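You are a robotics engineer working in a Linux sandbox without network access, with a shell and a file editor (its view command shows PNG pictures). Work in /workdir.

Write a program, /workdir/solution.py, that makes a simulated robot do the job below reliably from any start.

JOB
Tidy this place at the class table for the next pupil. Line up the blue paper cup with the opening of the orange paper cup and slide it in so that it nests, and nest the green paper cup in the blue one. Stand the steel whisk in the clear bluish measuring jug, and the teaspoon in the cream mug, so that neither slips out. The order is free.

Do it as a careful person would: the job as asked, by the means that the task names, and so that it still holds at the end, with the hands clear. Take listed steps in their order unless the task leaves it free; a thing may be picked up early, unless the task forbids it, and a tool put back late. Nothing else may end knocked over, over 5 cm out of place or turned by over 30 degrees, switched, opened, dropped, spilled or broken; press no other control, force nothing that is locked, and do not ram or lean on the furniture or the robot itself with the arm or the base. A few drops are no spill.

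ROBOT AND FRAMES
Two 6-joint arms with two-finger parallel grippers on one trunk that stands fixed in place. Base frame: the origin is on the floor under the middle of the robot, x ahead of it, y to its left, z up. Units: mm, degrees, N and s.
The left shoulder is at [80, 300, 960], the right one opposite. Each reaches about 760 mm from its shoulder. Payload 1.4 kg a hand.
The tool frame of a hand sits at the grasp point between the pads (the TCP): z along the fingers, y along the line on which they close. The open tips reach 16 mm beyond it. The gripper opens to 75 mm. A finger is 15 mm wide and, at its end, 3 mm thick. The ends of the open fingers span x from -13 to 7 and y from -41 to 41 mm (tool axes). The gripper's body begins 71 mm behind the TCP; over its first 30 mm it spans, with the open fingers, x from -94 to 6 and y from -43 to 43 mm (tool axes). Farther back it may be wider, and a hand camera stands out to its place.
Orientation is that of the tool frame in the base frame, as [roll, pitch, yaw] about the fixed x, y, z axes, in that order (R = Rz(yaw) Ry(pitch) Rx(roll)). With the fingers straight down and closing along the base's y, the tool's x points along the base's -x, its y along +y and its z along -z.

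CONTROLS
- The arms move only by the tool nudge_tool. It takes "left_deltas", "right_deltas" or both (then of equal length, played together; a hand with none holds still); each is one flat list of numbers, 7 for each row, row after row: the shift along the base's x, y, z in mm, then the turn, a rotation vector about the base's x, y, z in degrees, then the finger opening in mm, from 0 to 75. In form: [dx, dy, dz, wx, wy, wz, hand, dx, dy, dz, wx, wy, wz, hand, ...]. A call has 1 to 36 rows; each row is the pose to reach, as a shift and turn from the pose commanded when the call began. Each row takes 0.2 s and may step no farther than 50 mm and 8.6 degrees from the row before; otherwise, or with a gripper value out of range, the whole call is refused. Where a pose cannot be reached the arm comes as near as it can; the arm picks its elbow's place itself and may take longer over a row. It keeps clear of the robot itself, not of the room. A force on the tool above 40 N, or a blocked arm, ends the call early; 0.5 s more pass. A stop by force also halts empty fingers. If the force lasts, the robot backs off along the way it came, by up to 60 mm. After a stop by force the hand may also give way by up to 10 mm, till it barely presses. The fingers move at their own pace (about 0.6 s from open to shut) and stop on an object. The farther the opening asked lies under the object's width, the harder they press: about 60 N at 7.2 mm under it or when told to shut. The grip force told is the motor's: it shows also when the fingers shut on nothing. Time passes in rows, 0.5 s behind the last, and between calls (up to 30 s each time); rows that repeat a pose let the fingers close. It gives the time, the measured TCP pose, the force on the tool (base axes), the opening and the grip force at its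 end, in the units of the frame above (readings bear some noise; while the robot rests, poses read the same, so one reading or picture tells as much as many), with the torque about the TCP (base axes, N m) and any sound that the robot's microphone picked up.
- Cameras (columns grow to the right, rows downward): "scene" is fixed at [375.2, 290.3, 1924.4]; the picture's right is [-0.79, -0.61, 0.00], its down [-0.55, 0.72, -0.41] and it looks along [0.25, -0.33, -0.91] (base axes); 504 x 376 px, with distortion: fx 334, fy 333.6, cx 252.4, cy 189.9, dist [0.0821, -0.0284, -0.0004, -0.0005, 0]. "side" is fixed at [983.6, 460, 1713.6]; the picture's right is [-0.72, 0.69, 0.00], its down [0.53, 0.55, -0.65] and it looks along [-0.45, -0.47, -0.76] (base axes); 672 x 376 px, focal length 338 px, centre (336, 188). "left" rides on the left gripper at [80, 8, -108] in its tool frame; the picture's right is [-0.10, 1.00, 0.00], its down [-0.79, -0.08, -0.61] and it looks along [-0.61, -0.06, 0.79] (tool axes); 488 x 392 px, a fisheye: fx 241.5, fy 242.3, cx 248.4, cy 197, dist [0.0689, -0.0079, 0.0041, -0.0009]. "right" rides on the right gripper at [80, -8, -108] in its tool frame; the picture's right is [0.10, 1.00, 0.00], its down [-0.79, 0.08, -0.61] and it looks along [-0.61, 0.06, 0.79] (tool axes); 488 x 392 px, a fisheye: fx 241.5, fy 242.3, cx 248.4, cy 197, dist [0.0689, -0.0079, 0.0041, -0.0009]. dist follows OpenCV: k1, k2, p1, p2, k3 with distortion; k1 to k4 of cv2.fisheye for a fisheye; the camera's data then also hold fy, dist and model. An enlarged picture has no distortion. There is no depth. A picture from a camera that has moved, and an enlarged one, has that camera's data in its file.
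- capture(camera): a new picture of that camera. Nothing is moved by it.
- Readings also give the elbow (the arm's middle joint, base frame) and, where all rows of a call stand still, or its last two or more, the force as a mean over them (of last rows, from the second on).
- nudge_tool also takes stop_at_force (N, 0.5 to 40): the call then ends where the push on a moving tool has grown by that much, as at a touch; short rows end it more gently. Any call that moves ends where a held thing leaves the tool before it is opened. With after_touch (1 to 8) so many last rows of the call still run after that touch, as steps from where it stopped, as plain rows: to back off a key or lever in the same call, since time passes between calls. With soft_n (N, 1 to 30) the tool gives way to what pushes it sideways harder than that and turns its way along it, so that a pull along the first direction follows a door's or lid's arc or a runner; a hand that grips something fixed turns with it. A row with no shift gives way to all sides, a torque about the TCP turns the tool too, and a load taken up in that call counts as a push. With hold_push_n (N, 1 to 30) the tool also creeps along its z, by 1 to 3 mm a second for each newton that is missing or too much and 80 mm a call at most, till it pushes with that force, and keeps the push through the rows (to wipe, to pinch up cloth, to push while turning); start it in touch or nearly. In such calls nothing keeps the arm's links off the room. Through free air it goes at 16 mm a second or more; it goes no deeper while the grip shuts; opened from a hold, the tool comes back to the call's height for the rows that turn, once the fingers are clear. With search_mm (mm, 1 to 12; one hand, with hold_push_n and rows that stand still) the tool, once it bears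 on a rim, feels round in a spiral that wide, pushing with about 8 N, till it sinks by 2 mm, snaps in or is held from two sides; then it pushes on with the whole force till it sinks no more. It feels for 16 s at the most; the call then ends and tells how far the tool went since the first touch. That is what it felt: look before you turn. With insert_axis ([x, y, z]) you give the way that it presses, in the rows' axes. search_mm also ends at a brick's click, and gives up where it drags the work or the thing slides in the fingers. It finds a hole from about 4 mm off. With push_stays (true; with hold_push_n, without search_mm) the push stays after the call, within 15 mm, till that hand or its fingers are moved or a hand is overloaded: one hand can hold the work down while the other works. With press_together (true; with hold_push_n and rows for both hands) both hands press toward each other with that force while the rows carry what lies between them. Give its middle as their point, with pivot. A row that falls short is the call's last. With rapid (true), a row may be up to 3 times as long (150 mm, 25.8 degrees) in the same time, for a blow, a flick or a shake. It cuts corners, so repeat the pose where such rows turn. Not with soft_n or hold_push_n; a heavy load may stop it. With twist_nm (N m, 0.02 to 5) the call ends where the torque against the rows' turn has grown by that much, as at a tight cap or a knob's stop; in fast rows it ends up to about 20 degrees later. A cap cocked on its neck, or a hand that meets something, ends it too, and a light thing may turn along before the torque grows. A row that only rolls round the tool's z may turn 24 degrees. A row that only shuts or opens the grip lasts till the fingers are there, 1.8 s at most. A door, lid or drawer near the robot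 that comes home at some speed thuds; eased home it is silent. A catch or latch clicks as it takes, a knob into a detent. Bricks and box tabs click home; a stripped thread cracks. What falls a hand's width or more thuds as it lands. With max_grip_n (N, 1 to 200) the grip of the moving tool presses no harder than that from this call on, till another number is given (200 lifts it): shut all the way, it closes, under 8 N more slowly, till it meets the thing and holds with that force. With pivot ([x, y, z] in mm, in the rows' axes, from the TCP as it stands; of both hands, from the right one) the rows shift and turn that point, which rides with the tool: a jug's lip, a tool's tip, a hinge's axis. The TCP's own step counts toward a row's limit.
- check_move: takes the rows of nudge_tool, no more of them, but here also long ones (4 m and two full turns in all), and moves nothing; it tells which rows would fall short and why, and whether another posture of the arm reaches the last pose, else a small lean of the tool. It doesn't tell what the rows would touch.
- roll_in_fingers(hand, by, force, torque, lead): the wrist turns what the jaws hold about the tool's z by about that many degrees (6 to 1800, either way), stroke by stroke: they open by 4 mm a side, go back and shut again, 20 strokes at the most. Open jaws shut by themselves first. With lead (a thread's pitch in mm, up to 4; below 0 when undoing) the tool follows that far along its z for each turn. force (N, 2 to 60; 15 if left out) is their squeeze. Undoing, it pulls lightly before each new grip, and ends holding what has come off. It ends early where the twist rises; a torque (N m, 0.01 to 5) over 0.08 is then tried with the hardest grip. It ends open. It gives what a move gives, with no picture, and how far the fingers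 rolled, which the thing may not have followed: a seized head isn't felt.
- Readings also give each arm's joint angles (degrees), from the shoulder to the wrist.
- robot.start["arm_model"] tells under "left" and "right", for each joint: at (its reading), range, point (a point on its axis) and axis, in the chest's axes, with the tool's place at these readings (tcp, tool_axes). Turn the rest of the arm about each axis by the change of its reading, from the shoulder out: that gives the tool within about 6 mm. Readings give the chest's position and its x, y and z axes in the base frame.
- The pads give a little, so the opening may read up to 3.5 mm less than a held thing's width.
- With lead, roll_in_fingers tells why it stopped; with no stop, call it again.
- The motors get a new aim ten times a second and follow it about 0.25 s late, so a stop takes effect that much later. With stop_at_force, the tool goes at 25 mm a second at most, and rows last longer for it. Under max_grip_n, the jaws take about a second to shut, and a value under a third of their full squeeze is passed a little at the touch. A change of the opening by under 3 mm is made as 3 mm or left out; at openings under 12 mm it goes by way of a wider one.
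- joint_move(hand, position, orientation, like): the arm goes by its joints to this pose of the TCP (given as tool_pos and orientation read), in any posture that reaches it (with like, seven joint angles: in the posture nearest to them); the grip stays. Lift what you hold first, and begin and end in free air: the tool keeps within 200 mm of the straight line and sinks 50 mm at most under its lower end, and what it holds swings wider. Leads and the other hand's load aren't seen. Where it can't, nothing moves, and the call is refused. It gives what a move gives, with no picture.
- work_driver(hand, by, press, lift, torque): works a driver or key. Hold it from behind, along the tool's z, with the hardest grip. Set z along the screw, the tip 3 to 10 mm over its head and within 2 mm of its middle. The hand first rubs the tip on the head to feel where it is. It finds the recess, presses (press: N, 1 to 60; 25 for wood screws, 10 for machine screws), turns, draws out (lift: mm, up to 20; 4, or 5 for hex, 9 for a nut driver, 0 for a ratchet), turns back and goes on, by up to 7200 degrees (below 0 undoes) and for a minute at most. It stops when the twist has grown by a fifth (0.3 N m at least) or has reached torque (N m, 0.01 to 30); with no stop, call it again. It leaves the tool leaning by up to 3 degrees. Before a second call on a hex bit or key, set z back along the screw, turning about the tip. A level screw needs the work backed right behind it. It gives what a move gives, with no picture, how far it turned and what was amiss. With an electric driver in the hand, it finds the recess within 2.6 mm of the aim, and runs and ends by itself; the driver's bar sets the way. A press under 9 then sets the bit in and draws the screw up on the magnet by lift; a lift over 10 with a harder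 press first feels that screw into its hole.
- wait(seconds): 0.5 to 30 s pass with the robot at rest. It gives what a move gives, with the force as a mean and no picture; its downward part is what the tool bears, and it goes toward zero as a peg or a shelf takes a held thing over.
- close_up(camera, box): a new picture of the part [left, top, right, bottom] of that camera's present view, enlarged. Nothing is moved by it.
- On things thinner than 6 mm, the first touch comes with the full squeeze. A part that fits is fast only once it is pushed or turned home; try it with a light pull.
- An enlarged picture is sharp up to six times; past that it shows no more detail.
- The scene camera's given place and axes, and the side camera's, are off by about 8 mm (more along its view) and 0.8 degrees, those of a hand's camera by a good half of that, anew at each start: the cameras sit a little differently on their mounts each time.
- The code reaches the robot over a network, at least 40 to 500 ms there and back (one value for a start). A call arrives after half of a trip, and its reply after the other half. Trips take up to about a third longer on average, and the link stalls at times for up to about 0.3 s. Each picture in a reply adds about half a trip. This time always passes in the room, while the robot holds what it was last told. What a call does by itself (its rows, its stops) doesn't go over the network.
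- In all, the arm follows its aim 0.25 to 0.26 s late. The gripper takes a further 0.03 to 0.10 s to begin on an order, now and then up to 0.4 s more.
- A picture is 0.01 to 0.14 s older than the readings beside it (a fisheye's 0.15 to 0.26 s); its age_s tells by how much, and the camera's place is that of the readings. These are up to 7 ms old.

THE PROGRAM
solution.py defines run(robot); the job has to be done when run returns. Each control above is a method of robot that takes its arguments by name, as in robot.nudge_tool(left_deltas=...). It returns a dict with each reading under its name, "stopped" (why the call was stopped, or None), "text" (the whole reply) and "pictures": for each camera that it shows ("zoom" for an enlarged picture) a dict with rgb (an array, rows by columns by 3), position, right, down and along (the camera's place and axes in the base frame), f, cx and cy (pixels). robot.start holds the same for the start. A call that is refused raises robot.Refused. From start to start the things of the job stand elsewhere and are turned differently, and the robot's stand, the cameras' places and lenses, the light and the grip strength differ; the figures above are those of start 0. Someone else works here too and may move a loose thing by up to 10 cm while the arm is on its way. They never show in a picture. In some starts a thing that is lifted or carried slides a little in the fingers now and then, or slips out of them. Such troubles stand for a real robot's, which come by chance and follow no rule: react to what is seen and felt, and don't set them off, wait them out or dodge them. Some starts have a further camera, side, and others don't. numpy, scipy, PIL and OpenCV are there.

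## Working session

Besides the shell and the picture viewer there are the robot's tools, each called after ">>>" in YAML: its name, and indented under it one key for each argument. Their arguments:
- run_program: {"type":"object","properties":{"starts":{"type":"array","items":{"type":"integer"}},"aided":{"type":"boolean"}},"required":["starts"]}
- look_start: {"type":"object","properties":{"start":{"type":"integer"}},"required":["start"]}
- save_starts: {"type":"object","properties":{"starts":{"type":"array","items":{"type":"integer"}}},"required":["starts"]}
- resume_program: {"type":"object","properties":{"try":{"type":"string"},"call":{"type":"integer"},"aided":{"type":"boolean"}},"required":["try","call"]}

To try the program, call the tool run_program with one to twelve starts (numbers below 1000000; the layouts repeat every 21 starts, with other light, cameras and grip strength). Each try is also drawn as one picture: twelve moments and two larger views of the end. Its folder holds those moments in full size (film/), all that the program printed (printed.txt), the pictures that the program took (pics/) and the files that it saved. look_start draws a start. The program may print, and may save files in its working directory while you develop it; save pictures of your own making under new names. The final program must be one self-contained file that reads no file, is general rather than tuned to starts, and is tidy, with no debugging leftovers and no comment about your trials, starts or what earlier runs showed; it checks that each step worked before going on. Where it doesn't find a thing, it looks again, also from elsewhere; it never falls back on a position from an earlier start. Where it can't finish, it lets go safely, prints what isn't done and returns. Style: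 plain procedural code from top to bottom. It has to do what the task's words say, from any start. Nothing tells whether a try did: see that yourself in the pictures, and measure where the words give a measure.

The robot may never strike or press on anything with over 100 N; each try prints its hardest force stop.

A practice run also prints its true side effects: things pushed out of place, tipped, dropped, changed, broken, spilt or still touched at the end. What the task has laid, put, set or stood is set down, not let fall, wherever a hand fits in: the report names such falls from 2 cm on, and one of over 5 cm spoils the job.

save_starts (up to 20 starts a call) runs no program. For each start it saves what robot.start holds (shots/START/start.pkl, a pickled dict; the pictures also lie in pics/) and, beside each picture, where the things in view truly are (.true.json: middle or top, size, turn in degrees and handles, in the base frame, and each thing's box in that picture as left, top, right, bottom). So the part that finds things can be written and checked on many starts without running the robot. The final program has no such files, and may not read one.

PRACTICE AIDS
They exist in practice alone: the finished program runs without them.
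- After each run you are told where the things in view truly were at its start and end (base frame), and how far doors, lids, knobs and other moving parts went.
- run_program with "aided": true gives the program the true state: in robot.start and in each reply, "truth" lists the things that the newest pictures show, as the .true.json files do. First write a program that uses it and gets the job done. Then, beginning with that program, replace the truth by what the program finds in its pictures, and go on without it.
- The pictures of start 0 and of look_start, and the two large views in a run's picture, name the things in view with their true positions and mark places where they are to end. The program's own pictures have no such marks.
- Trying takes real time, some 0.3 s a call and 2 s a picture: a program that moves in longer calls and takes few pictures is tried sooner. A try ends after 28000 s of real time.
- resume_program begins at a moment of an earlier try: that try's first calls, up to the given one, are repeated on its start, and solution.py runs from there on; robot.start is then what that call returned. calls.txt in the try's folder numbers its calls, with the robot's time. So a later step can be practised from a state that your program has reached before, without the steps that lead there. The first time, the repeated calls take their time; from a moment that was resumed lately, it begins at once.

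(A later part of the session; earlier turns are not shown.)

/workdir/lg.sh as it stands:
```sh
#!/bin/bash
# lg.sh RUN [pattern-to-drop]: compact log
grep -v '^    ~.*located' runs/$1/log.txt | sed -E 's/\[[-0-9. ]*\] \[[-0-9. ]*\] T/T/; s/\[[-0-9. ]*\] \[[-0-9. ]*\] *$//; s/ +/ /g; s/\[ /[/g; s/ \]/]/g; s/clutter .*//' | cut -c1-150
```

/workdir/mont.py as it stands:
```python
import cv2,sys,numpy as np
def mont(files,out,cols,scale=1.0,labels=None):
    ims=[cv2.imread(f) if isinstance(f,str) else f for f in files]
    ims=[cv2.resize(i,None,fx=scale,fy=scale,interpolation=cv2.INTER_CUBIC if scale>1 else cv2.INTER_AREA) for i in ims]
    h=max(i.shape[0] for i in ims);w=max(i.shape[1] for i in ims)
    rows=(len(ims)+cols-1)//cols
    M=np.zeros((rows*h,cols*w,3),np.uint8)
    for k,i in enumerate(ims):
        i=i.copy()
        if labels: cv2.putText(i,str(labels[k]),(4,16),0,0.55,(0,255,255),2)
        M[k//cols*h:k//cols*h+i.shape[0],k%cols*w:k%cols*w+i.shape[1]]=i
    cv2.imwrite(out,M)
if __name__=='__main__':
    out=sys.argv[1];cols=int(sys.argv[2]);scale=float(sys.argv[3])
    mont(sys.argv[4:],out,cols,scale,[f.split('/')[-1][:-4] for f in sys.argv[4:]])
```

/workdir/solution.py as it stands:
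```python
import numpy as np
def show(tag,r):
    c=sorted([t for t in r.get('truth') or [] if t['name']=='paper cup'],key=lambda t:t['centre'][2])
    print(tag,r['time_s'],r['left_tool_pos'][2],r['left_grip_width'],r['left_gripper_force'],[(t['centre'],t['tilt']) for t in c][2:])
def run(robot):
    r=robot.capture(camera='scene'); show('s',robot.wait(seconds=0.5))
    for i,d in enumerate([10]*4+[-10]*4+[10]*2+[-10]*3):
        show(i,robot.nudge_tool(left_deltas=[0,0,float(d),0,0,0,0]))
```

```bash
cd /workdir && cat src/50_plan.py
```

```text
# ---------------------------------------------------------------- planning

# The hand behind the fingers as balls (x, y, z, radius) in tool axes: body, barrel, camera stalk.
HAND_BALLS = np.array(
    [[x, y, -86, 20] for x in (-78, -44, -10) for y in (-30, 0, 30)]
    + [[-44, 0, z, 38] for z in (-120, -145, -170, -195)] + [[-90, 0, -166, 40]]
    + [[x, 0, -124, 13] for x in range(0, 80, 15)] + [[85, 0, -122, 28]], float)
# One finger as balls (x, distance beyond the pad, z, radius); its back edge slopes at 45 degrees.
FINGER_BALLS = np.array([[x, r, z, r] for z, r in ((14, 2), (8, 2.5), (0, 3.5), (-9, 4.5), (-20, 6), (-34, 9), (-54, 13))
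                         for x in np.linspace(7 - r, z - 22 + r, 6)])
TRUNK_FRONT = 150.0
# Where along a utensil it is gripped, and how far the fingertips then stay above the table.
GRIP_HEIGHT = {"whisk": 215.0, "teaspoon": 90.0}
TIP_GAP = {"whisk": 6.5, "teaspoon": 4.0}
OPENING = {"cup": 40.0, "whisk": 44.0, "teaspoon": 26.0}
# A cup in a flatter pinch than this swings in the fingers till the pinch is this steep.
FLATTEST_PINCH = 27.0
# How far off the vessel's middle a utensil's head is set, and how it then leans: a little short of the rim.
SLANT = {"whisk": (20, 26), "teaspoon": (13, 24)}


def compose(a, b):
    return a[0] + a[1] @ b[0], a[1] @ b[1]


def inverse(pose):
    return -pose[1].T @ pose[0], pose[1].T


def pose_of(thing):
    return thing.position, thing.axes


def raised(pose, shift):
    return pose[0] + shift, pose[1]


def turn_onto(a, b):
    """The shortest turn that takes direction a to direction b."""
    return turn(unit(cross(a, b)) * angle_between(a, b))


def obstacles(s, *left_out):
    """The known things, with posts that stand for their handles."""
    found = [thing for thing in s.things.values() if not any(thing is other for other in left_out)]
    for thing in [thing for thing in found if thing.kind in HANDLE]:
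        reach = (HANDLE[thing.kind] + thing.profile[-1, 1]) / 2
        found.append(make_post(thing.position + reach * heading(thing.handle), HANDLE[thing.kind] - reach, thing.length - 6))
    return found + s.clutter


def gaps(thing, balls):
    """How far the balls are from the thing; vessels are hollow."""
    local = (balls[:, :3] - thing.position) @ thing.axes
    height = local[:, 2]
    aside = np.hypot(local[:, 0], local[:, 1]) - radius_at(thing, height)
    if thing.kind in RIMS:
        aside = np.abs(aside + 2) - 2
    beyond = np.maximum(-height, height - thing.length)
    return np.hypot(np.maximum(aside, 0), np.maximum(beyond, 0)) - balls[:, 3]


def thing_balls(thing):
    if thing.kind in RIMS:
        heights = np.repeat(np.linspace(0, thing.length, 5), 10)
        return np.c_[ring(radius_at(thing, heights), heights, np.arange(50) * np.pi / 5), np.zeros(50)]
    heights = np.linspace(radius_at(thing, 20), thing.length - 3, 24)
    return np.c_[np.zeros((24, 2)), heights, radius_at(thing, heights)]


def placed(balls, pose):
    return np.c_[balls[:, :3] @ pose[1].T + pose[0], balls[:, 3]]


def robot_balls(arm, q, opening):
    """The arm from the elbow on, and apart from it the fingers."""
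    (_, elbow, wrist, _, position), axes = chain(arm, q)
    links = np.c_[np.linspace(elbow, wrist, 6), np.full(6, 50)]
    finger = FINGER_BALLS + [0, opening / 2, 0, 0]
    return (np.vstack([links, placed(HAND_BALLS, (position, axes))]),
            placed(np.vstack([finger, finger * [1, -1, 1, 1]]), (position, axes)))


def least_gap(things, balls, table=True):
    over = (balls[:, 2] - balls[:, 3]).min() - TABLE if table else np.inf
    return min([over] + [gaps(thing, balls).min() for thing in things])


def clearance(arm, q, things):
    """The least gap of the arm and its load from the table and the things, and of the load from the trunk."""
    balls = np.vstack(robot_balls(arm, q, arm.grip))
    if not arm.held:
        return least_gap(things, balls)
    load = placed(thing_balls(arm.held.thing), compose(pose_at(arm, q), arm.held.pose))
    return min(least_gap(things, np.vstack([balls, load])), (load[:, 0] - load[:, 3]).min() - TRUNK_FRONT)


def postures_for(arm, poses):
    """The postures for these poses and a penalty for nearing joint limits, or None."""
    postures, room = [], np.inf
    for pose in poses:
        postures.append(joints_for(arm, pose))
        room = min(room, joint_room(arm, postures[-1]))
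        if room < 3:
            return None, None
    return postures, max(12 - room, 0) / 5


def crowding(gap):
    return max(15 - gap, 0) / 5 if gap > 0 else np.inf


def rim_grasps(cup):
    """Pinches of the rim at the cup's side, as (cost, poses: to look, near, to grasp)."""
    for azimuth, pitch, side in product(range(0, 360, 10), (12, 16, 20, 25, 30, 38, 46, 55), (-1, 1)):
        lean, slope = turn(heading(azimuth) * -6 * side), np.radians(pitch)
        axes = lean @ aim(azimuth, pitch)
        depth = max(21 * np.sin(2 * slope), 13)
        ahead = depth / np.tan(2 * slope)
        corner = UP * cup.length + heading(azimuth + 90 * side) * 36 + lean @ (heading(azimuth) * ahead - UP * depth)
        grasp = corner - axes @ [7, 0, 16], axes
        poses = [raised(grasp, UP * 55 - heading(azimuth) * 45), raised(grasp, UP * 28), grasp]
        yield abs(pitch - 38) / 12, [compose(pose_of(cup), pose) for pose in poses]


def handle_grasps(thing):
    """Grips across a lying utensil's handle with the fingertips just over the table, as (cost, poses) like rim_grasps."""
    toward_head, fine = azimuth_of(-thing.axes[:, 2]), thing.kind == "teaspoon"
    for tilt, roll, flip in product(range(-40, 41, 8), (0, 5, -5) if fine else (0, 10, -10), (0, 180)):
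        axes = turn(heading(toward_head) * roll) @ aim(toward_head + 180, 90 + tilt, flip)
        target = along(thing, GRIP_HEIGHT[thing.kind])
        tips = np.array([[x, y * OPENING[thing.kind] / 2, 16] for x in (-6, 6) for y in (-1.1, 1.1)]) @ axes.T
        grasp = target - axes[:, 2] * (target[2] + tips[:, 2].min() - TABLE - TIP_GAP[thing.kind]) / axes[2, 2], axes
        yield abs(tilt) / 24 + bool(roll), [raised(grasp, -axes[:, 2] * back) for back in (75, 28, 0)]


def grasp_plan(arm, thing, poses, others):
    """The postures to look, come near, grasp and lift, with a cost for tight spots; or None."""
    postures, strain = postures_for(arm, poses + [raised(poses[-1], UP * 28)])
    if not postures:
        return None
    body, fingers = (np.vstack(balls) for balls in zip(*[robot_balls(arm, q, OPENING[thing.kind]) for q in postures]))
    gap = min(least_gap(others + [thing], body), least_gap(others, fingers, table=thing.kind == "cup"))
    return SimpleNamespace(cost=strain + crowding(gap), arm=arm, poses=poses, postures=postures) if gap > 0 else None


def grasps(s, thing, others):
    """The plans of all grasps of a thing that an arm can make, best first."""
    found = []
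    for (cost, poses), arm in product(rim_grasps(thing) if thing.kind == "cup" else handle_grasps(thing), s.arms.values()):
        plan = grasp_plan(arm, thing, poses, others)
        if plan:
            plan.cost += cost
            found.append(plan)
    return sorted(found, key=lambda plan: plan.cost)


def leaning(toward, lean):
    return turn(heading(toward + 90) * lean)


def entries(arm, thing, vessel):
    """Ways into a vessel, as (cost, the thing's poses from above it to where it is let go), best first."""
    floor, above = along(vessel, FLOOR[vessel.kind]), along(vessel, vessel.length + 18)
    if thing.kind == "cup":
        back = azimuth_of(arm.base - vessel.position)
        ways = [(lean / 3 + extra / 6,
                 [(place, leaning(back, lean + extra * share)) for place, share in zip(
                     np.linspace(above + UP * (lean + extra) / 2, floor + UP * (11 + 1.6 * lean) - heading(back) * lean / 3, 4),
                     (1, 0.7, 0.2, 0))])
                for lean, extra in product((0, 4, 9, 15), (0, 6, 12, 18))]
        return sorted(ways, key=first_of)
    (aside, rest), care = SLANT[thing.kind], 0.1 if thing.kind == "whisk" else 0.02
    slants = [(rest * share, aside * share) for share in (1, 2 / 3, 1 / 3)] + [(rest * 2 / 3, 0), (rest / 3, -aside / 2), (0, -aside)]
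    ways = [((rest - lean) * care + (height - 4) / 12,
             [(place, leaning(toward, lean)) for place in np.linspace(above, floor + UP * height - heading(toward) * back, 4)])
            for (lean, back), toward, height in product(slants, range(0, 360, 45), (4, 13))]
    return sorted(ways, key=first_of)


def placing(s, arm, held, vessel, near=None):
    """The best way of this arm to bring a held thing into a vessel, as (cost, postures), or None."""
    thing, best, limit = held.thing, None, np.inf
    everything, outside = obstacles(s, thing), obstacles(s, thing, *stack(s, vessel))
    for (cost, way), spin in product(entries(arm, thing, vessel), range(0, 360, 10)):
        if cost >= limit:
            break
        poses = [(place, axes @ turn(UP * spin)) for place, axes in way]
        postures, strain = postures_for(arm, [compose(pose, inverse(held.pose)) for pose in poses])
        if postures and cost + strain < limit:
            body, fingers = (np.vstack(balls) for balls in zip(*[robot_balls(arm, q, 24) for q in postures]))
            load = np.vstack([placed(thing_balls(thing), pose) for pose in poses])
            gap = min(least_gap(everything, body), least_gap(outside, np.vstack([fingers, load]), table=False) + 5,
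                      np.inf if thing.kind == "cup" else least_gap([vessel], fingers) * 1.5)
            cost += strain + crowding(gap) + abs(postures[-1][4] - 90) / 100
            cost += 0 if near is None else np.abs(postures[0] - near).max() / 60
            if cost < limit:
                limit, best = cost, (cost, postures)
    return best


def stack(s, thing):
    """The things that are nested with this one, from the outermost to the innermost."""
    while thing.inside:
        thing = thing.inside
    group = []
    while thing:
        group.append(thing)
        thing = next((other for other in s.things.values() if other.inside is thing), None)
    return group


def holding(thing, tool):
    return SimpleNamespace(thing=thing, pose=compose(inverse(tool), pose_of(thing)))


def choose_grasp(s, thing, vessel, lies_as, known, limit=9.0):
    """The grasp that serves best to bring a thing that lies as given into a vessel, or None."""
    best = None
    for plan in grasps(s, lies_as, obstacles(s, thing)):
        if plan.cost >= limit:
            break
        position, axes = plan.poses[-1]
        swing = max(FLATTEST_PINCH + 90 - angle_between(axes[:, 2], UP), 0) * (thing.kind == "cup")
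        held = SimpleNamespace(thing=thing, pose=holding(lies_as, (position, axes @ turn([0, swing, 0]))).pose)
        key = (plan.arm.hand, *np.round(held.pose[1][:, 2] * 12))
        if key not in known:
            known[key] = (placing(s, plan.arm, held, vessel) or [np.inf])[0]
        if plan.cost + known[key] < limit:
            best = plan
            limit = best.cost = plan.cost + known[key]
    return best


def resting_places(s, thing):
    """The thing as it could be put down on a free spot near the robot, as (effort, thing), easiest first."""
    others, middle, found = obstacles(s, thing), middle_of(thing), []
    for ahead, y, spin in product((30, 90, 150), range(-300, 301, 60), range(0, 360, 30)):
        x = s.table.front + ahead
        there = lying(thing.kind, x, y, spin) if thing.kind in PARTS else make_thing("cup", [x, y, TABLE], turn(UP * spin))
        balls = placed(thing_balls(there), pose_of(there))
        if least_gap(others, balls, table=False) > 25 and balls[:, 0].min() > s.table.front - 30:
            effort = np.hypot(x - middle[0], y - middle[1]) / 300 + np.linalg.norm(turn_of(there.axes @ thing.axes.T)) / 300
            found.append((effort, there))
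    return sorted(found, key=first_of)


def choose_shift(s, thing, vessel, known, limit):
    """A grasp, and a plan to put the thing down elsewhere, after which it can be grasped better; or None."""
    others, best = obstacles(s, thing), None
    firsts = grasps(s, thing, others)
    for effort, there in resting_places(s, thing):
        least = min([cost for cost in known.values() if cost < np.inf], default=0)
        change, legs = compose(pose_of(there), inverse(pose_of(thing))), []
        for first in firsts:
            if legs and first.cost >= min(legs)[0] or effort + first.cost + least >= limit:
                break
            second = grasp_plan(first.arm, there, [compose(change, pose) for pose in first.poses], others)
            if second:
                legs.append((first.cost + second.cost, len(legs), first, second))
        if legs:
            cost, _, first, second = min(legs)
            after = choose_grasp(s, thing, vessel, there, known, min(limit - effort - cost, 9))
            if after:
                best, limit = (first, second), effort + cost + after.cost - 0.3
    return best


def passable(arm, a, b, things, margin):
    """Whether the way between two postures is clear; the margin may shrink toward a tight end."""
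    ends = [(pose_at(arm, q)[0], clearance(arm, q, things) - 2) for q in (a, b)]
    for q in np.linspace(a, b, 2 + int(np.abs(b - a).max() / 1.5))[1:-1]:
        position = pose_at(arm, q)[0]
        if clearance(arm, q, things) < min([margin] + [gap + 0.2 * np.linalg.norm(position - end) for end, gap in ends]):
            return False
    return True


def lifted(arm, q, things, margin):
    """Postures above and behind this one to which the way is clear."""
    position, axes = pose_at(arm, q)
    out = unit((position - arm.base) * [1, 1, 0])
    found = [q]
    for rise, back in product((40, 90, 150, 220, 300), (0, 60, 140)):
        tipped = (joints_for(arm, (position + UP * rise - out * back, turn(cross(out, UP) * tip) @ axes)) for tip in range(0, 80, 6))
        higher = next((other for other in tipped if joint_room(arm, other) > 5), None)
        if higher is not None and clearance(arm, higher, things) > margin and passable(arm, q, higher, things, margin):
            found.append(higher)
    return found


def route(arm, start, goal, things):
    """Postures that lead from start to goal past the things, or None."""
    for margin in (35, 18, 6):
        if passable(arm, start, goal, things, margin):
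            return [goal]
        pairs = product(lifted(arm, start, things, margin), lifted(arm, goal, things, margin))
        for a, b in sorted(pairs, key=lambda pair: np.linalg.norm(np.diff([start, *pair, goal], axis=0), axis=1).sum()):
            if passable(arm, a, b, things, margin):
                return [a] * (a is not start) + [b] * (b is not goal) + [goal]
    return None
```

```bash
cd /workdir && cat src/30_calib.py
```

```text
# ---------------------------------------------------------------- calibration

SCENE_SPREAD = np.array([0.5, 0.5, 0.3, 5, 5, 10])
# The corner of an open fingertip that stands out in the hand camera's picture (tool axes).
FINGERTIPS = np.array([[6.5, -39.2, 16.3], [6.5, 39.2, 16.3]])
# Views of the table for the left hand (x, y, z, azimuth, pitch, roll); the right mirrors them.
CALIBRATION_VIEWS = [
    (440, 170, 1080, -20, 65, 0), (480, 230, 1075, -10, 60, 80), (660, 160, 1075, -5, 28, 85),
    (610, 130, 1070, -15, 42, 0), (470, 0, 1075, -25, 45, -80), (400, 60, 1075, -65, 50, -15)]
PARKED = np.array([-62.0, -12, 82, 72, 90, 0])


def scene_camera(s, picture):
    return shifted(picture, s.scene_error)


def zoom(s, middle, width, height):
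    """An enlarged part of the overhead picture, as it is taken (uncorrected)."""
    rows, columns = s.scene["rgb"].shape[:2]
    width, height = min(width, columns), min(height, rows)
    left, top = np.clip(middle[0] - width / 2, 0, columns - width), np.clip(middle[1] - height / 2, 0, rows - height)
    return picture_of(s.robot.close_up(camera="scene", box=[int(v) for v in (left, top, left + width, top + height)]))


def photograph_table(s):
    """Overlapping overhead pictures of the work area, at about a pixel per millimetre."""
    rows, columns = s.scene["rgb"].shape[:2]
    pixels = project(s.scene, level_grid((AREA[0] + 80, AREA[1] - 80, AREA[2] + 120, AREA[3] - 120), TABLE, 25))
    pixels = pixels[(pixels > 0).all(-1) & (pixels < [columns, rows]).all(-1)]
    size = np.array([columns, rows]) * s.scene["f"] / (s.scene["position"][2] - TABLE + 100)
    low, high = pixels.min(0), pixels.max(0)
    counts = np.maximum(np.ceil((high - low - 0.1 * size) / (0.9 * size)), 1).astype(int)
    middles = [np.linspace(a + w / 2, b - w / 2, n) for a, b, w, n in zip(low, high, size, counts)]
    return [zoom(s, middle, *size) for middle in product(*middles)
            if (np.abs(pixels - middle) < 0.42 * size).all(-1).sum() > 8]


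def mosaic(cameras, points):
    """The pictures laid over these points, with their exposures evened out, and what is covered."""
    total, weight = np.zeros(points.shape, np.float32), np.zeros(points.shape[:2], np.float32)
    for camera in cameras:
        colour, inside = sample(camera, points, camera["rgb"])
        colour, shared = colour.astype(np.float32) + 1, inside & (weight > 0)
        if shared.sum() > 500:
            colour *= np.median(total[shared] / weight[shared][:, None] / colour[shared], 0)
        share = np.minimum(cv2.distanceTransform(inside.astype(np.uint8), cv2.DIST_L2, 3), 30)
        total += colour * share[..., None]
        weight += share
    return total / np.maximum(weight, 1e-6)[..., None], weight > 0


def mat_pixels(rgb):
    return (paleness(rgb) < 0.56) & (rgb[..., 0] > 70) & (rgb[..., 1] < 0.56 * rgb[..., 0])


def map_table(s):
    """A top view of the mats' print, against which the hand cameras find their places."""
    rgb, covered = mosaic([scene_camera(s, tile) for tile in s.tiles], level_grid(AREA, TABLE))
    mats = cv2.morphologyEx((mat_pixels(rgb) & covered).astype(np.uint8), cv2.MORPH_OPEN, disc(3))
    usable = cv2.dilate(cv2.morphologyEx(mats, cv2.MORPH_CLOSE, disc(7)), disc(5)) & covered
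    wide = cv2.morphologyEx(cv2.morphologyEx(mats, cv2.MORPH_CLOSE, disc(7)), cv2.MORPH_OPEN, np.ones((70, 70)))
    rows = np.flatnonzero(wide.sum(1) > 100)
    top = np.zeros_like(mats)
    top[max(rows[0] - 60, 0):rows[-1]] = 1
    s.table = SimpleNamespace(print=blur(np.minimum(paleness(rgb), 0.75), 0.8), usable=usable.astype(np.uint8), top=top,
                              front=AREA[0] + rows[0], camera=scene_camera(s, s.scene), error=s.scene_error.copy())


def contrast(image, mask, sigma):
    """The image's detail at one scale, evened out to the same strength everywhere."""
    mask = mask.astype(np.float32)

    def mean(values, width):
        return blur(values * mask, width) / (blur(mask, width) + 1e-3)

    detail = mean(image, sigma) - mean(image, 2.5 * sigma)
    return detail / np.sqrt(mean(detail * detail, 5 * sigma) + 0.008 ** 2) * mask


def lit_pixels(picture):
    return cv2.erode((picture["rgb"].max(-1) > 60).astype(np.uint8), disc(2))


def seen_sharply(camera, points):
    """Table points that are near enough, and not seen at too flat an angle."""
    return ((points - camera["position"]) ** 2).sum(-1) < 1200 * (camera["position"][2] - TABLE)


def rough_places(s, camera, pivot, wide):
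    """The likeliest errors of a hand camera's place, by sliding its top view over the table map."""
    step, reach = 2, 30 if wide else 10
    grid = level_grid(AREA, TABLE, step)[reach:-reach, reach:-reach]
    table = contrast(cv2.resize(s.table.print, None, fx=1 / step, fy=1 / step, interpolation=cv2.INTER_AREA),
                     s.table.usable[::step, ::step], 1.2)
    image = np.dstack([np.minimum(paleness(camera["rgb"]), 0.75), lit_pixels(camera)]).astype(np.float32)
    sideways, found = unit(cross(UP, pivot - s.arms["left"].base * [1, np.sign(pivot[1]) or 1, 1])), []
    tries = product(np.arange(-10, 11, 2.5), (-2.5, 0, 2.5), (-16, 0, 16)) if wide else product((-1.5, 0, 1.5), [0], [0])
    for tilt, twist, lift in tries:
        rotation = sideways * tilt + UP * twist
        lever = camera["position"] - pivot
        error = np.r_[rotation, turn(rotation) @ lever - lever + UP * lift]
        view, inside = sample(shifted(camera, error), grid, image)
        mask = inside & (view[..., 1] > 0.9) & seen_sharply(camera, grid)
        scores = cv2.matchTemplate(table, contrast(view[..., 0], mask, 1.2), cv2.TM_CCORR)
        _, score, _, (column, row) = cv2.minMaxLoc(scores)
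        found.append((score, error + np.array([0, 0, 0, row - reach, column - reach, 0]) * step))
    return [error for _, error in sorted(found, key=lambda f: -f[0])[:3 if wide else 1]]


def match_patches(s, camera, lines, sigma):
    """Pair patches of a hand picture with the table map: pixels, table points and their weights."""
    points = on_level(camera["position"], lines @ camera["axes"].T, TABLE)
    u, v = (points[..., 1] - AREA[2]).astype(np.float32), (points[..., 0] - AREA[0]).astype(np.float32)
    mask = cv2.remap(s.table.usable, u, v, cv2.INTER_NEAREST) & lit_pixels(camera) & seen_sharply(camera, points)
    expected = contrast(cv2.remap(s.table.print, u, v, cv2.INTER_LINEAR), mask, sigma)
    seen = contrast(np.minimum(paleness(camera["rgb"]), 0.75), mask, sigma)
    core = cv2.erode(mask, disc(1))
    slope_v, slope_u = np.gradient((expected + seen) / 2) * core

    def cells(values):
        return cv2.blur(values.astype(np.float32), (21, 21))[8::16, 8::16]

    likeness = cells(expected * seen) / np.sqrt(cells(expected ** 2) * cells(seen ** 2) + 1e-3)
    keep = (likeness > (0.6 if sigma < 1.2 else 0.25)) & (cells(core) > 0.4)
    slopes = (slope_u, slope_v)
    tensor = np.stack([np.stack([cells(a * b)[keep] for a in slopes], -1) for b in slopes], -1)
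    pull = np.stack([cells(a * (expected - seen))[keep] for a in slopes], -1)
    size = np.trace(tensor, axis1=1, axis2=2)[:, None, None] + 1e-9
    tensor, pull = tensor / size + 0.01 * np.eye(2), pull / size[:, 0]
    pixels = pixel_grid(camera)[8::16, 8::16][keep] + np.linalg.solve(tensor, pull[..., None])[..., 0]
    return pixels, points[8::16, 8::16][keep], np.linalg.cholesky(tensor) * likeness[keep][:, None, None] ** 2


def patch_misfit(camera, pixels, points, weights):
    return np.einsum("ni,nij->nj", project(camera, points) - pixels, weights)


def register(s, arm, picture, wide):
    """Match a hand picture to the table map; gives the patches that agree, or None."""
    camera = true_camera(arm, picture)
    lines = sight_lines(dict(camera, axes=np.eye(3)), pixel_grid(camera))
    pivot, best = camera["position"] - camera["axes"] @ arm.lens[1].T @ arm.lens[0], None
    for error in rough_places(s, camera, pivot, wide):
        for sigma in (3, 3, 2, 2, 2, 1.3, 1.3, 0.9, 0.9):
            patches = match_patches(s, shifted(camera, error), lines, sigma)
            if len(patches[0]) < 10:
                break
            error = least_squares(
                lambda e, e0=error: np.r_[patch_misfit(shifted(camera, e), *patches).ravel(), (e - e0) / [3, 3, 3, 10, 10, 10]],
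                error, loss="soft_l1", f_scale=0.3 * sigma, max_nfev=8).x
        else:
            agree = np.linalg.norm(patch_misfit(shifted(camera, error), *patches), axis=1) < 0.5
            if agree.sum() >= 40 and (best is None or agree.sum() > len(best[0])):
                best = [part[agree] for part in patches]
    if best is None:
        return None
    lines = (best[1] - s.table.camera["position"]) @ s.table.camera["axes"]
    return SimpleNamespace(arm=arm, picture=picture, pixels=best[0], scene_lines=lines, weights=best[2])


def find_fingertips(arm, pictures):
    """Pixels of the open fingertips: the tops of the two wedges that never show the mat's colour."""
    rgb = np.array([blur(picture["rgb"].astype(np.float32), 0.6) for picture in pictures])
    redness = (rgb[..., 0] - rgb[..., 2]).max(0)
    tips = []
    for u, v in project(camera_on(arm, (np.zeros(3), np.eye(3)), pictures[0]), FINGERTIPS).astype(int):
        window = redness[v - 22:v + 36, u - 24:u + 25]
        _, labels = cv2.connectedComponents((window < 0.5 * np.percentile(window, 70)).astype(np.uint8))
        finger = np.bincount(labels[-1], minlength=2)[1:].argmax() + 1
        rows, columns = np.nonzero(labels == finger)
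        if len(rows) < 40 or rows.min() == 0 or (rows < rows.min() + 4).sum() > 30:
            return None
        top = rows < rows.min() + 2
        tips.append([u - 24 + columns[top].mean(), v - 22 + rows.min() - 0.5])
    return np.array(tips)


def view_misfit(s, view):
    scene = scene_camera(s, s.scene)
    points = on_level(scene["position"], view.scene_lines @ scene["axes"].T, TABLE)
    return patch_misfit(true_camera(view.arm, view.picture), view.pixels, points, view.weights)


def adjust(s):
    """Fit the errors of the overhead camera and of both arms to all registered views."""
    spread = np.r_[SCENE_SPREAD, ARM_SPREAD, ARM_SPREAD]

    def misfit(values):
        s.scene_error, s.arms["left"].error, s.arms["right"].error = np.split(values * spread, [6, 24])
        parts = [values] + [view_misfit(s, view).ravel() / 1.5 for view in s.views]
        for arm in s.arms.values():
            if arm.tips is not None:
                camera = camera_on(arm, (np.zeros(3), np.eye(3)), s.first[arm.hand])
                parts.append((project(camera, FINGERTIPS) - arm.tips).ravel() / 0.7)
        return np.concatenate(parts)

    start = np.r_[s.scene_error, s.arms["left"].error, s.arms["right"].error] / spread
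    misfit(least_squares(misfit, start, method="lm", max_nfev=400).x)


def parked(arm):
    return PARKED + arm.error[:6]


def raise_hand(s, arm):
    """Lift a hand straight up, tipping it no more than its reach needs, and swing it aside."""
    position, axes = pose_now(s, arm)
    sideways, path = unit(cross(position - arm.base, UP)), []
    for lift in range(20, 201, 20):
        tipped = [joints_for(arm, (position + UP * lift, turn(sideways * tip) @ axes)) for tip in range(60)]
        path += [q for q in tipped if joint_room(arm, q) > 4][:1]
    follow(s, arm, path + [parked(arm)])


def calibrate(s, arm):
    """Look at the mats from several postures and fit the arm's errors; tells whether it worked."""
    pictures = []
    for x, y, z, azimuth, pitch, roll in CALIBRATION_VIEWS:
        q = joints_for(arm, (np.array([x, y * arm.side, z]), aim(azimuth * arm.side, pitch, roll * arm.side)))
        q = np.clip(q, arm.limits[:, 0] + 3, arm.limits[:, 1] - 10)
        follow(s, arm, [q])
        pictures.append(hand_picture(s, arm))
        s.glimpses.append((arm, pictures[-1]))
        known = sum(view.arm is arm for view in s.views)
        view = register(s, arm, pictures[-1], wide=known < 1) or register(s, arm, pictures[-1], wide=True)
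        if view:
            s.views.append(view)
            adjust(s)
    arm.tips = find_fingertips(arm, pictures)
    adjust(s)
    follow(s, arm, [parked(arm)])
    return sum(view.arm is arm for view in s.views) >= 3


def hand_picture(s, arm):
    s.reading = s.robot.wait(seconds=0.5)
    return picture_of(s.robot.capture(camera=arm.hand))


def begin(robot):
    start = robot.start
    return SimpleNamespace(
        robot=robot, reading=start, scene=with_axes(start["pictures"]["scene"]), scene_error=np.zeros(6),
        first={hand: with_axes(start["pictures"][hand]) for hand in HANDS},
        arms={hand: describe_arm(start, hand) for hand in HANDS}, views=[], glimpses=[], clutter=[],
        things={name: make_thing(name.split()[-1], np.zeros(3), np.eye(3)) for name in NAMES})
```

```bash
cd /workdir && ./lg.sh 021_start40 | head -90
```

```text
kept state2.pkl after call 49
SURVEY c58 unseen [] 
PLAN cup 0.0 right None
 [1] c63 located cup mv [-2.1 -1.6 0.] 0.0d L0.96 T[8 0 0] z901 t2/0
 c64 t124 err [-0. -0.4 0.5] 0.2 F [-3.5 -7.7 -2.] w 40.0 0.0 
 [2] c67 located cup mv [-1.3 2.7 0.] 0.0d L0.95 T[10 -2 0] z901 t2/0
 c69 t129 err [1.2 0.3 0.4] 0.0 F [-4.5 -9.8 -3.2] w 40.0 0.0 
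 c70 t133 err [0.9 1.8 4.2] 0.6 F [2.7 5. 1.] w 3.0 18.9 closed
 [3] c74 held cup mv [4.2 3.4 -3.1] 0.9d L1.10 T[7 -2 3] z925 t1/1
 [4] c80 held cup mv [-1. 1.6 -0.6] 0.4d L1.05 T[6 -4 3] z1022 t1/0
 BACKED OFF
 [5] c85 located cup mv [3.7 2.4 0.] 0.0d L0.60 T[2 -3 0] z902 t0/0
SURVEY c95 unseen [] 
 [6] c101 held cup mv [3.8 1.5 -0.4] 5.0d L0.99 T[6 -3 1] z1021 t5/5
 BACKED OFF
 [7] c106 located cup mv [0.8 -0.1 0.] 0.0d L0.45 T[2 -3 0] z902 t0/0
 c109 t182 err [3.4 4.2 3.7] 1.2 F [1.7 1.5 3.1] w 1.9 13.0 down
ROUND ('blue cup', 'orange cup') 11 c 115
SURVEY c124 unseen [] 
PLAN cup 0.0 right None
 [8] c129 located cup mv [-1.3 -0. 0.] 0.0d L1.23 T[7 -2 0] z902 t0/0
 c130 t213 err [0.5 -0.2 -1.3] 0.6 F [-2.1 -3.9 -0.8] w 40.0 0.2 
 [9] c133 located cup mv [-0.1 -0.2 0.] 0.0d L1.26 T[7 -2 0] z902 t0/0
 c134 t217 err [0.1 -0.2 -1.2] 0.2 F [0. -0.9 1.5] w 40.0 0.0 
 c135 t221 err [0.4 -0.7 -2.8] 0.4 F [-0.6 -0.2 1.4] w 5.9 17.8 closed
 [10] c139 held cup mv [0.1 -1.5 -1.] 1.2d L1.14 T[7 -2 2] z930 t2/1
 [11] c145 held cup mv [-0. -0.3 0.3] 2.1d L0.99 T[7 -4 1] z1021 t1/2
 BACKED OFF
 [12] c150 located cup mv [-1. -1.2 0.] 0.0d L0.33 T[7 0 0] z902 t0/0
SURVEY c161 unseen [] 
 [13] c167 held cup mv [5.2 5.7 -0.1] 7.7d L1.02 T[5 -1 2] z1022 t13/13
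 [14] c167 located cup mv [-3.3 -2.3 0.] 0.0d L1.21 T[6 0 0] z902 t0/0
 way 1.5
 c170 t266 err [-1.9 1.2 1.1] 0.2 F [3.9 3.8 1.9] w 4.3 15.5 
 [15] c173 held cup mv [0.4 -0.3 0.6] 0.7d L1.14 T[6 -1 1] z949 t0/1
 [16] c173 located cup mv [-0. 1.6 0.] 0.0d L1.30 T[6 -2 0] z902 t0/0
 lowered [-0.6 -0.6 46.7]
 [17] c179 inside cup mv [-0.9 -1.5 -2.5] 0.4d L1.14 T[6 -1 1] z934 t0/0
 colour 0.92
ROUND ('blue cup', 'orange cup') 10 c 182
SURVEY c191 unseen [] 
PLAN teaspoon None ('2.0 right', array([423.6, -107.4, 873.2]))
 [18] c196 located teaspoon mv [0.2 -0.1 -0.] 0.3d L1.16 T[7 -2 0] z858 t3/94
 c198 t316 err [-1.2 -0.7 -0.4] 0.2 F [-9. -1.6 -0.1] w 24.3 0.1 
 [19] c201 located teaspoon mv [0.1 -0.2 -0.] 0.4d L1.16 T[7 -2 0] z858 t3/94
 c202 t319 err [0.2 -0.7 -1.5] 0.3 F [-8.7 -2. 0.6] w 24.3 0.0 
 c203 t322 err [0.2 -0.5 -3.] 0.3 F [-6.7 -1.8 -0.1] w 5.9 34.2 closed
 [20] c207 held teaspoon mv [0.1 0.2 -1.2] 0.1d L1.24 T[5 -1 -1] z884 t3/94
 c210 t332 err [0.4 1.1 -1.7] 0.4 F [-4.5 -0.2 2.6] w 5.9 34.5 down
ROUND ('teaspoon', 'mug') 11 c 215
SURVEY c224 unseen [] 
PLAN teaspoon 4.9 right ('0.3 right', array([425. , -197.9, 871.7]))
 [21] c229 located teaspoon mv [-2.5 0.9 -0.] 0.4d L0.95 T[8 -2 0] z858 t5/94
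 c230 t380 err [0.8 0.2 -1.] 0.1 F [0.4 -0.1 2.] w 25.9 0.0 
 [22] c233 located teaspoon mv [-0.7 0. -0.] 0.7d L0.99 T[9 -2 0] z858 t5/94
 c234 t384 err [0. -0.1 -0.5] 0.4 F [-0.7 -1.3 2.1] w 25.9 0.0 
 c235 t387 err [-0.2 0.2 -1.6] 0.3 F [-1.5 -0.4 1.7] w 6.2 34.2 closed
 [23] c239 held teaspoon mv [-1.4 -0.2 0.9] 0.3d L0.98 T[9 -2 -1] z886 t5/94
 c243 t402 err [-0.9 0. -1.3] 0.2 F [-0.7 -0.5 3.] w 6.2 35.1 down
ROUND ('teaspoon', 'mug') 10 c 247
SURVEY c256 unseen [] 
PLAN teaspoon 2.3 right None
 [24] c260 located teaspoon mv [-0.2 -0.5 -0.] 0.0d L1.14 T[5 0 0] z858 t8/94
 c261 t434 err [0.8 -1.5 -0.8] 0.1 F [-0.3 -1. 1.7] w 26.2 0.0 
 [25] c264 located teaspoon mv [-0.6 0.8 -0.] 1.0d L1.12 T[6 -1 0] z858 t8/94
 c265 t438 err [-0.3 -0.7 -1.4] 0.1 F [-0.7 -0.5 1.9] w 26.2 0.1 
 c266 t440 err [-0.6 0.1 -2.3] 0.1 F [-1.8 -0.7 0.8] w 6.2 50.4 closed
 [26] c270 held teaspoon mv [-1. -0.5 0.] 2.0d L1.09 T[6 0 0] z888 t8/96
 [27] c277 heldX teaspoon mv [1.1 1.6 -0.5] 3.3d L0.82 T[5 -5 2] z1032 t104/18
 [28] c277 located mug mv [-0.2 0.7 0.] 0.0d L1.31 T[5 -3 0] z899 t0/0
 way 1.3
 c280 t466 err [-1.4 0.8 -2.] 0.5 F [1.1 1.1 1.3] w 6.2 50.5 
 [29] c283 held teaspoon mv [0.1 2.1 -0.1] 0.7d L0.99 T[5 -3 2] z943 t100/8
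 [30] c283 located mug mv [0.4 -0.7 0.] 0.0d L1.22 T[5 -2 0] z899 t0/0
 lowered [-7.3 -0.7 20.7]
ROUND ('teaspoon', 'mug') 9 c 289
 filled mug 140
SURVEY c298 unseen [] 
PLAN whisk 0.8 right None
 [31] c303 located whisk mv [-0.6 1.8 0.] 0.7d L1.00 T[9 -3 7] z877 t3/94
 c304 t499 err [-0.5 -0.1 -0.] 0.2 F [-1.9 -0.5 1.6] w 44.3 0.1 
 [32] c307 located whisk mv [0.3 -0.6 0.] 0.3d L1.18 T[8 -2 7] z877 t3/94
 c308 t503 err [0.5 -1.5 0.6] 0.2 F [0.9 -0.6 1.3] w 44.3 0.0 
 c309 t505 err [-0.6 -1.8 -2.4] 0.3 F [-1.2 -1.6 1.2] w 19.7 44.4 closed
 [33] c313 held whisk mv [0. 0.5 -0.9] 0.5d L1.13 T[9 -2 7] z904 t3/94
 [34] c320 held whisk mv [2.1 -0.5 0.] 2.6d L0.96 T[-2 -4 0] z1134 t95/25
 [35] c320 located jug mv [0.1 0.3 0.] 0.0d L1.22 T[7 -2 0] z924 t0/0
 way 0.1
 c326 t534 err [-0.7 2. -6.4] 1.3 F [0.7 -0.1 1.6] w 19.4 43.0 
 [36] c329 held whisk mv [6.1 -4.7 -3.4] 4.2d L0.92 T[-5 2 3] z984 t93/24
```

```bash
cd /workdir && cat samples.py sview.py replay.py r2.py | head -150
```

```text
"""samples.py RUN: replay and keep every presence test (thing, cameras, distance from the truth) in RUN/samples.pkl"""
import sys,copy,pickle,numpy as np
from replay import replay
out=[]
def patch(ns):
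    def show(s,tag,thing,cameras,before):
        things=copy.deepcopy(s.things); name=next(n for n,t in s.things.items() if t is thing)
        cams=[{k:v for k,v in dict(c,things=things).items() if k!='edges'} for c in cameras]
        out.append((len(ns['CALLS'])-1,tag,name,cams,ns['true_of'](thing)))
    ns['show']=show
replay(sys.argv[1],patch=patch)
pickle.dump(out,open(f'runs/{sys.argv[1]}/samples.pkl','wb')); print(len(out))
import sys,pickle,glob,re,numpy as np
src=''.join(open(f).read() for f in sorted(glob.glob('src/[1-6]0_*.py')))
exec('\n'.join(l for l in src.split('\n') if not l.endswith('#DBG')))
from mont import mont
np.set_printoptions(precision=1,suppress=True,linewidth=200)
def crop(th,cams,size=None):
    best=max(cams,key=lambda c:len(visible_outline(th,c)[0])); c=best
    px=project(c,outline(th,c['position'])[0]); lo,hi=px.min(0)-25,px.max(0)+25
    lo=np.maximum(lo,0).astype(int); hi=np.minimum(hi,c['rgb'].shape[1::-1]).astype(int)
    k=420/max(hi-lo); im=cv2.resize(np.ascontiguousarray(c['rgb'][lo[1]:hi[1],lo[0]:hi[0],::-1]),None,fx=k,fy=k,interpolation=cv2.INTER_CUBIC)
    for u,v in (project(c,visible_outline(th,c)[0])-lo+.5)*k-.5: cv2.circle(im,(int(u),int(v)),1,(0,255,0),-1)
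    return im
if __name__=='__main__':
    ims=[]
    for spec in sys.argv[1:]:
        run,call,name,*tag=spec.split(':'); S=pickle.load(open(f'runs/{run}/samples.pkl','rb'))
        for c,t,n,cams,tr in S:
            if c==int(call) and n==name and (not tag or t==tag[0]):
                cams=[dict(x,edges=edge_field(x['rgb'])) for x in cams]; th=cams[0]['things'][n]
                print(spec,t,supports(th,cams),tr); ims.append(crop(th,cams)); break
    mont(ims,'v/a.jpg',3)
"""replay.py RUN [file]: run the try's own solution.py (or another file) against its recorded replies; post-mortem in `ns`."""
import pickle,sys,os,types
class End(Exception): pass
def replay(run,file=None,patch=None):
    C=pickle.load(open(f'/workdir/runs/{run}/calls.pkl','rb')); i=[0]
    def make(name):
        def f(**kw):
            i[0]+=1
            if i[0]>=len(C) or C[i[0]][0]!=name: raise End(f'call {i[0]} {name} vs {C[i[0]][0] if i[0]<len(C) else None}')
            return C[i[0]][2]
        return f
    robot=types.SimpleNamespace(start=C[0][2],Refused=RuntimeError,**{n:make(n) for n in ('nudge_tool','capture','close_up','wait','check_move','joint_move')})
    ns={}; file=file or f'/workdir/runs/{run}/solution.py'
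    exec(compile(open(file).read(),file,'exec'),ns)
    if patch: patch(ns)
    os.makedirs('/workdir/v/replay',exist_ok=True); os.chdir('/workdir/v/replay')
    frames=[]
    try: ns['_run'](ns['_wrap'](robot))
    except Exception as e:
        print('ended:',repr(e)); tb=e.__traceback__
        while tb: frames.append((tb.tb_frame.f_code.co_name,tb.tb_frame.f_locals)); tb=tb.tb_next
    os.chdir('/workdir')
    return ns,dict(frames)
if __name__=='__main__': replay(*sys.argv[1:])
from replay import *
import numpy as np,copy,pickle
class Stop(Exception): pass
def patch(ns):
    old=ns['placing']
    def placing(s,arm,held,vessel,near=None):
        r=old(s,arm,held,vessel,near)
        if near is not None and r is None:
            s.robot=None; pickle.dump((s,arm,held,vessel,near),open('/workdir/v/noway.pkl','wb')); raise Stop()
        return r
    ns['placing']=placing
replay('020_start2',patch=patch)
```

```bash
cd /workdir && ./lg.sh 021_start40 | sed -n '91,140p'; ls runs/021_start40 | head -80 | tr '\n' ' '
```

```text
 [37] c329 located jug mv [0.3 -0.5 0.] 0.0d L1.24 T[6 -2 0] z924 t0/0
 lowered [8.6 12. -1.5]
ROUND ('whisk', 'jug') 11 c 334
 filled jug 1231
 filled mug 141
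SURVEY c343 unseen [] 
PLAN cup 1.1 left None
 [38] c348 located cup mv [0.1 -0.9 0.] 0.0d L0.90 T[8 1 0] z902 t0/0
 c349 t563 err [-1.3 0.4 -0.4] 0.1 F [-8.8 1.5 -1.3] w 40.0 0.0 
 [39] c352 located cup mv [-0.9 -1.1 0.] 0.0d L0.94 T[9 2 0] z902 t0/0
 c353 t567 err [-0.3 0.4 2.8] 0.1 F [5.4 0.1 0.7] w 40.0 0.0 
 c354 t570 err [0.6 0.4 0.7] 0.4 F [4.3 -0.1 0.5] w 6.5 14.4 closed
 [40] c358 held cup mv [3.4 0.2 -2.8] 1.0d L1.11 T[8 1 4] z929 t1/1
 [41] c363 held cup mv [8.6 -0.8 5.] 7.4d L0.99 T[1 -1 -3] z1053 t1/7
 [42] c363 located cup mv [2.5 -0.8 0.] 0.0d L0.98 T[3 -1 0] z935 t0/0
 way 0.2
 c366 t588 err [4.5 -3.7 4.2] 1.5 F [0.2 0.3 1.8] w 6.5 14.5 
 [43] c369 held cup mv [0. -3.6 2.5] 3.0d L1.16 T[0 3 -3] z984 t6/4
 [44] c369 located cup mv [-9.5 0.1 0.] 0.0d L0.76 T[14 -6 -2] z934 t1/0
 filled jug 1221
 filled mug 142
SURVEY c381 unseen ['blue cup', 'orange cup'] 
 c383 t612 err [3.3 -1.2 -1.5] 0.9 F [1.9 -1.9 1.4] w 0.0 33.0 down
ROUND ('green cup', 'blue cup') 11 c 387
 filled jug 1197
 filled mug 142
SURVEY c396 unseen ['blue cup', 'orange cup', 'green cup'] 
 [45] c400 located cup mv [-3. 3.4 0.] 0.0d L0.63 [0.1 0.3 1.1 1.1 0.9 1. 1.] T[121 -148 -48] z888 t85/0
 [46] c400 located cup mv [-0.4 -1.6 0.] 0.0d L0.54 [-0.1 -0.3 1.1 0.9 1.5 0.6 0.9] T[-32 -78 -50] z885 t84/0
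 [47] c400 located cup mv [-1.1 -0.6 0.] 0.0d L0.70 [0.9 0.3 0.9 0.4 1.1 1.3 0.6] T[80 -158 -50] z885 t84/0
 [48] c404 located cup mv [-1.1 -0.1 0.] 0.0d L0.37 [-0.1 -0.3 0.9 0.7 1.1 0.6 0.2] T[-116 -163 -50] z885 t84/0
 [49] c404 located cup mv [1.4 -0.5 0.] 0.0d L0.37 [-0.3 -0.5 1.1 0.6 1.2 0.8 0.1] T[-173 83 -50] z885 t84/0
 [50] c404 located cup mv [0.1 -0.6 0.] 0.0d L0.62 [0.6 0.7 0.3 0.6 1.1 0.7 0.5] T[-85 43 -50] z885 t84/0
 [51] c409 located cup mv [1.3 -5.2 0.] 0.0d L0.67 [0.3 0.3 1.2 0.7 0.8 1. 1.1] T[51 120 -46] z890 t88/0
 [52] c409 located cup mv [-0.3 1. 0.] 0.0d L0.55 [-0.6 -0.7 1.2 1.1 1.3 0.4 1.4] T[-351 155 -50] z885 t84/0
 [53] c409 located cup mv [-3.3 0.1 0.] 0.0d L0.55 [-0.7 -0.3 1.3 0.9 1. 0.8 1.1] T[-248 202 -50] z885 t84/0
 [54] c414 located cup mv [-1. 1.9 0.] 0.0d L0.53 [0.1 0.3 1.3 0.7 0.4 0.8 0.9] T[81 435 -46] z890 t88/0
 [55] c414 located cup mv [3.9 1.3 0.] 0.0d L0.65 [0.6 0.1 1. 0.8 0.6 1.2 1.1] T[82 406 -46] z890 t88/0
 [56] c414 located cup mv [1.5 -1.7 0.] 0.0d L0.53 [0.8 0.3 0.6 0.4 1.5 0.2 0.6] T[-102 548 -46] z890 t88/0
 [57] c418 located cup mv [-1.1 -0.7 0.] 0.0d L0.58 [0.7 -0.3 1.2 0.4 1.2 0.9 0.5] T[-255 660 -46] z890 t88/0
 [58] c418 located cup mv [-3.2 -0.4 0.] 0.0d L0.43 [-0.2 -0. 0.6 1.1 1.1 0.5 0.5] T[-171 355 -46] z890 t88/0
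 [59] c418 located cup mv [-2. 1.2 0.] 0.0d L0.49 [-0.2 -0.1 0.9 1. 1.3 0.3 1.2] T[-330 707 -46] z890 t88/0
 [60] c423 located cup mv [0.7 -2.4 0.] 0.0d L0.36 [0.2 0.1 1. 1.5 -0.6 -0.4 1.4] T[-228 41 -17] z885 t84/0
 [61] c423 located cup mv [0.1 0.8 0.] 0.0d L0.46 [0.3 0.2 1. 0.4 0.9 0.9 0.2] T[93 -15 -12] z890 t88/0
 [62] c423 located cup mv [-0.3 -2.4 0.] 0.0d L0.51 [0.6 -0.1 0.9 1. 0.9 0.9 0.6 0.1 0.6] T[5 111 -12] z890 t88/0
 [63] c427 located cup mv [-0.9 7.8 0.] 0.0d L0.45 [0.6 0.2 1.3 0.7 0.8 0.7 0.3 -0. 0.4] T[-178 54 -17] z885 t84/0
 [64] c427 located cup mv [-0.7 0.9 0.] 0.0d L0.33 [0.3 0.1 1. 0.8 0.4 0.3 0.3 -0.] T[-264 82 -17] z885 t84/0
 [65] c427 located cup mv [3.6 8.4 0.] 0.0d L0.80 [0.3 0.9 1. 0.8 0.8 1.4] T[-28 -140 -17] z885 t84/0
ROUND ('green cup', 'blue cup') 7 c 428
 filled jug 1198
calls.pkl calls.txt film film.png log.txt look01_located.jpg look02_located.jpg look03_held.jpg look04_held.jpg look05_located.jpg look06_held.jpg look07_located.jpg look08_located.jpg look09_located.jpg look100_located.jpg look101_located.jpg look102_located.jpg look103_located.jpg look104_located.jpg look105_located.jpg look10_held.jpg look11_held.jpg look12_located.jpg look13_held.jpg look14_located.jpg look15_held.jpg look16_located.jpg look17_inside.jpg look18_located.jpg look19_located.jpg look20_held.jpg look21_located.jpg look22_located.jpg look23_held.jpg look24_located.jpg look25_located.jpg look26_held.jpg look27_heldX.jpg look28_located.jpg look29_held.jpg look30_located.jpg look31_located.jpg look32_located.jpg look33_held.jpg look34_held.jpg look35_located.jpg look36_held.jpg look37_located.jpg look38_located.jpg look39_located.jpg look40_held.jpg look41_held.jpg look42_located.jpg look43_held.jpg look44_located.jpg look45_located.jpg look46_located.jpg look47_located.jpg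 look48_located.jpg look49_located.jpg look50_located.jpg look51_located.jpg look52_located.jpg look53_located.jpg look54_located.jpg look55_located.jpg look56_located.jpg look57_located.jpg look58_located.jpg look59_located.jpg look60_located.jpg look61_located.jpg look62_located.jpg look63_located.jpg look64_located.jpg look65_located.jpg look66_located.jpg look67_located.jpg look68_located.jpg look69_located.jpg 
```

```bash
cd /workdir && python3 mont.py v/a.jpg 1 1.3 runs/021_start40/look41_held.jpg runs/021_start40/look42_located.jpg runs/021_start40/look43_held.jpg; grep -E '^ \[4[0-4]\]' runs/021_start40/log.txt
```

```text
 [40] c358 held cup mv [ 3.4  0.2 -2.8] 1.0d L1.11 [1.2 1.2 1.3 0.3 1.2] [1.2 1.5 1.2 1.5 1.5] T[8 1 4] z929 t1/1
 [41] c363 held cup mv [ 8.6 -0.8  5. ] 7.4d L0.99 [1.2 1.2 1.  0.2 1.1 1. ] [1.5 1.4] T[ 1 -1 -3] z1053 t1/7
 [42] c363 located cup mv [ 2.5 -0.8  0. ] 0.0d L0.98 [1.] [1.1 1.5 0.5] T[ 3 -1  0] z935 t0/0
 [43] c369 held cup mv [ 0.  -3.6  2.5] 3.0d L1.16 [0.8 1.  1.1 1.1] [1.3 1.5 1.5] T[ 0  3 -3] z984 t6/4
 [44] c369 located cup mv [-9.5  0.1  0. ] 0.0d L0.76 [0.9 0.9 1.5 0.6 0.3 1.1] [1.2 0.4] T[14 -6 -2] z934 t1/0
```

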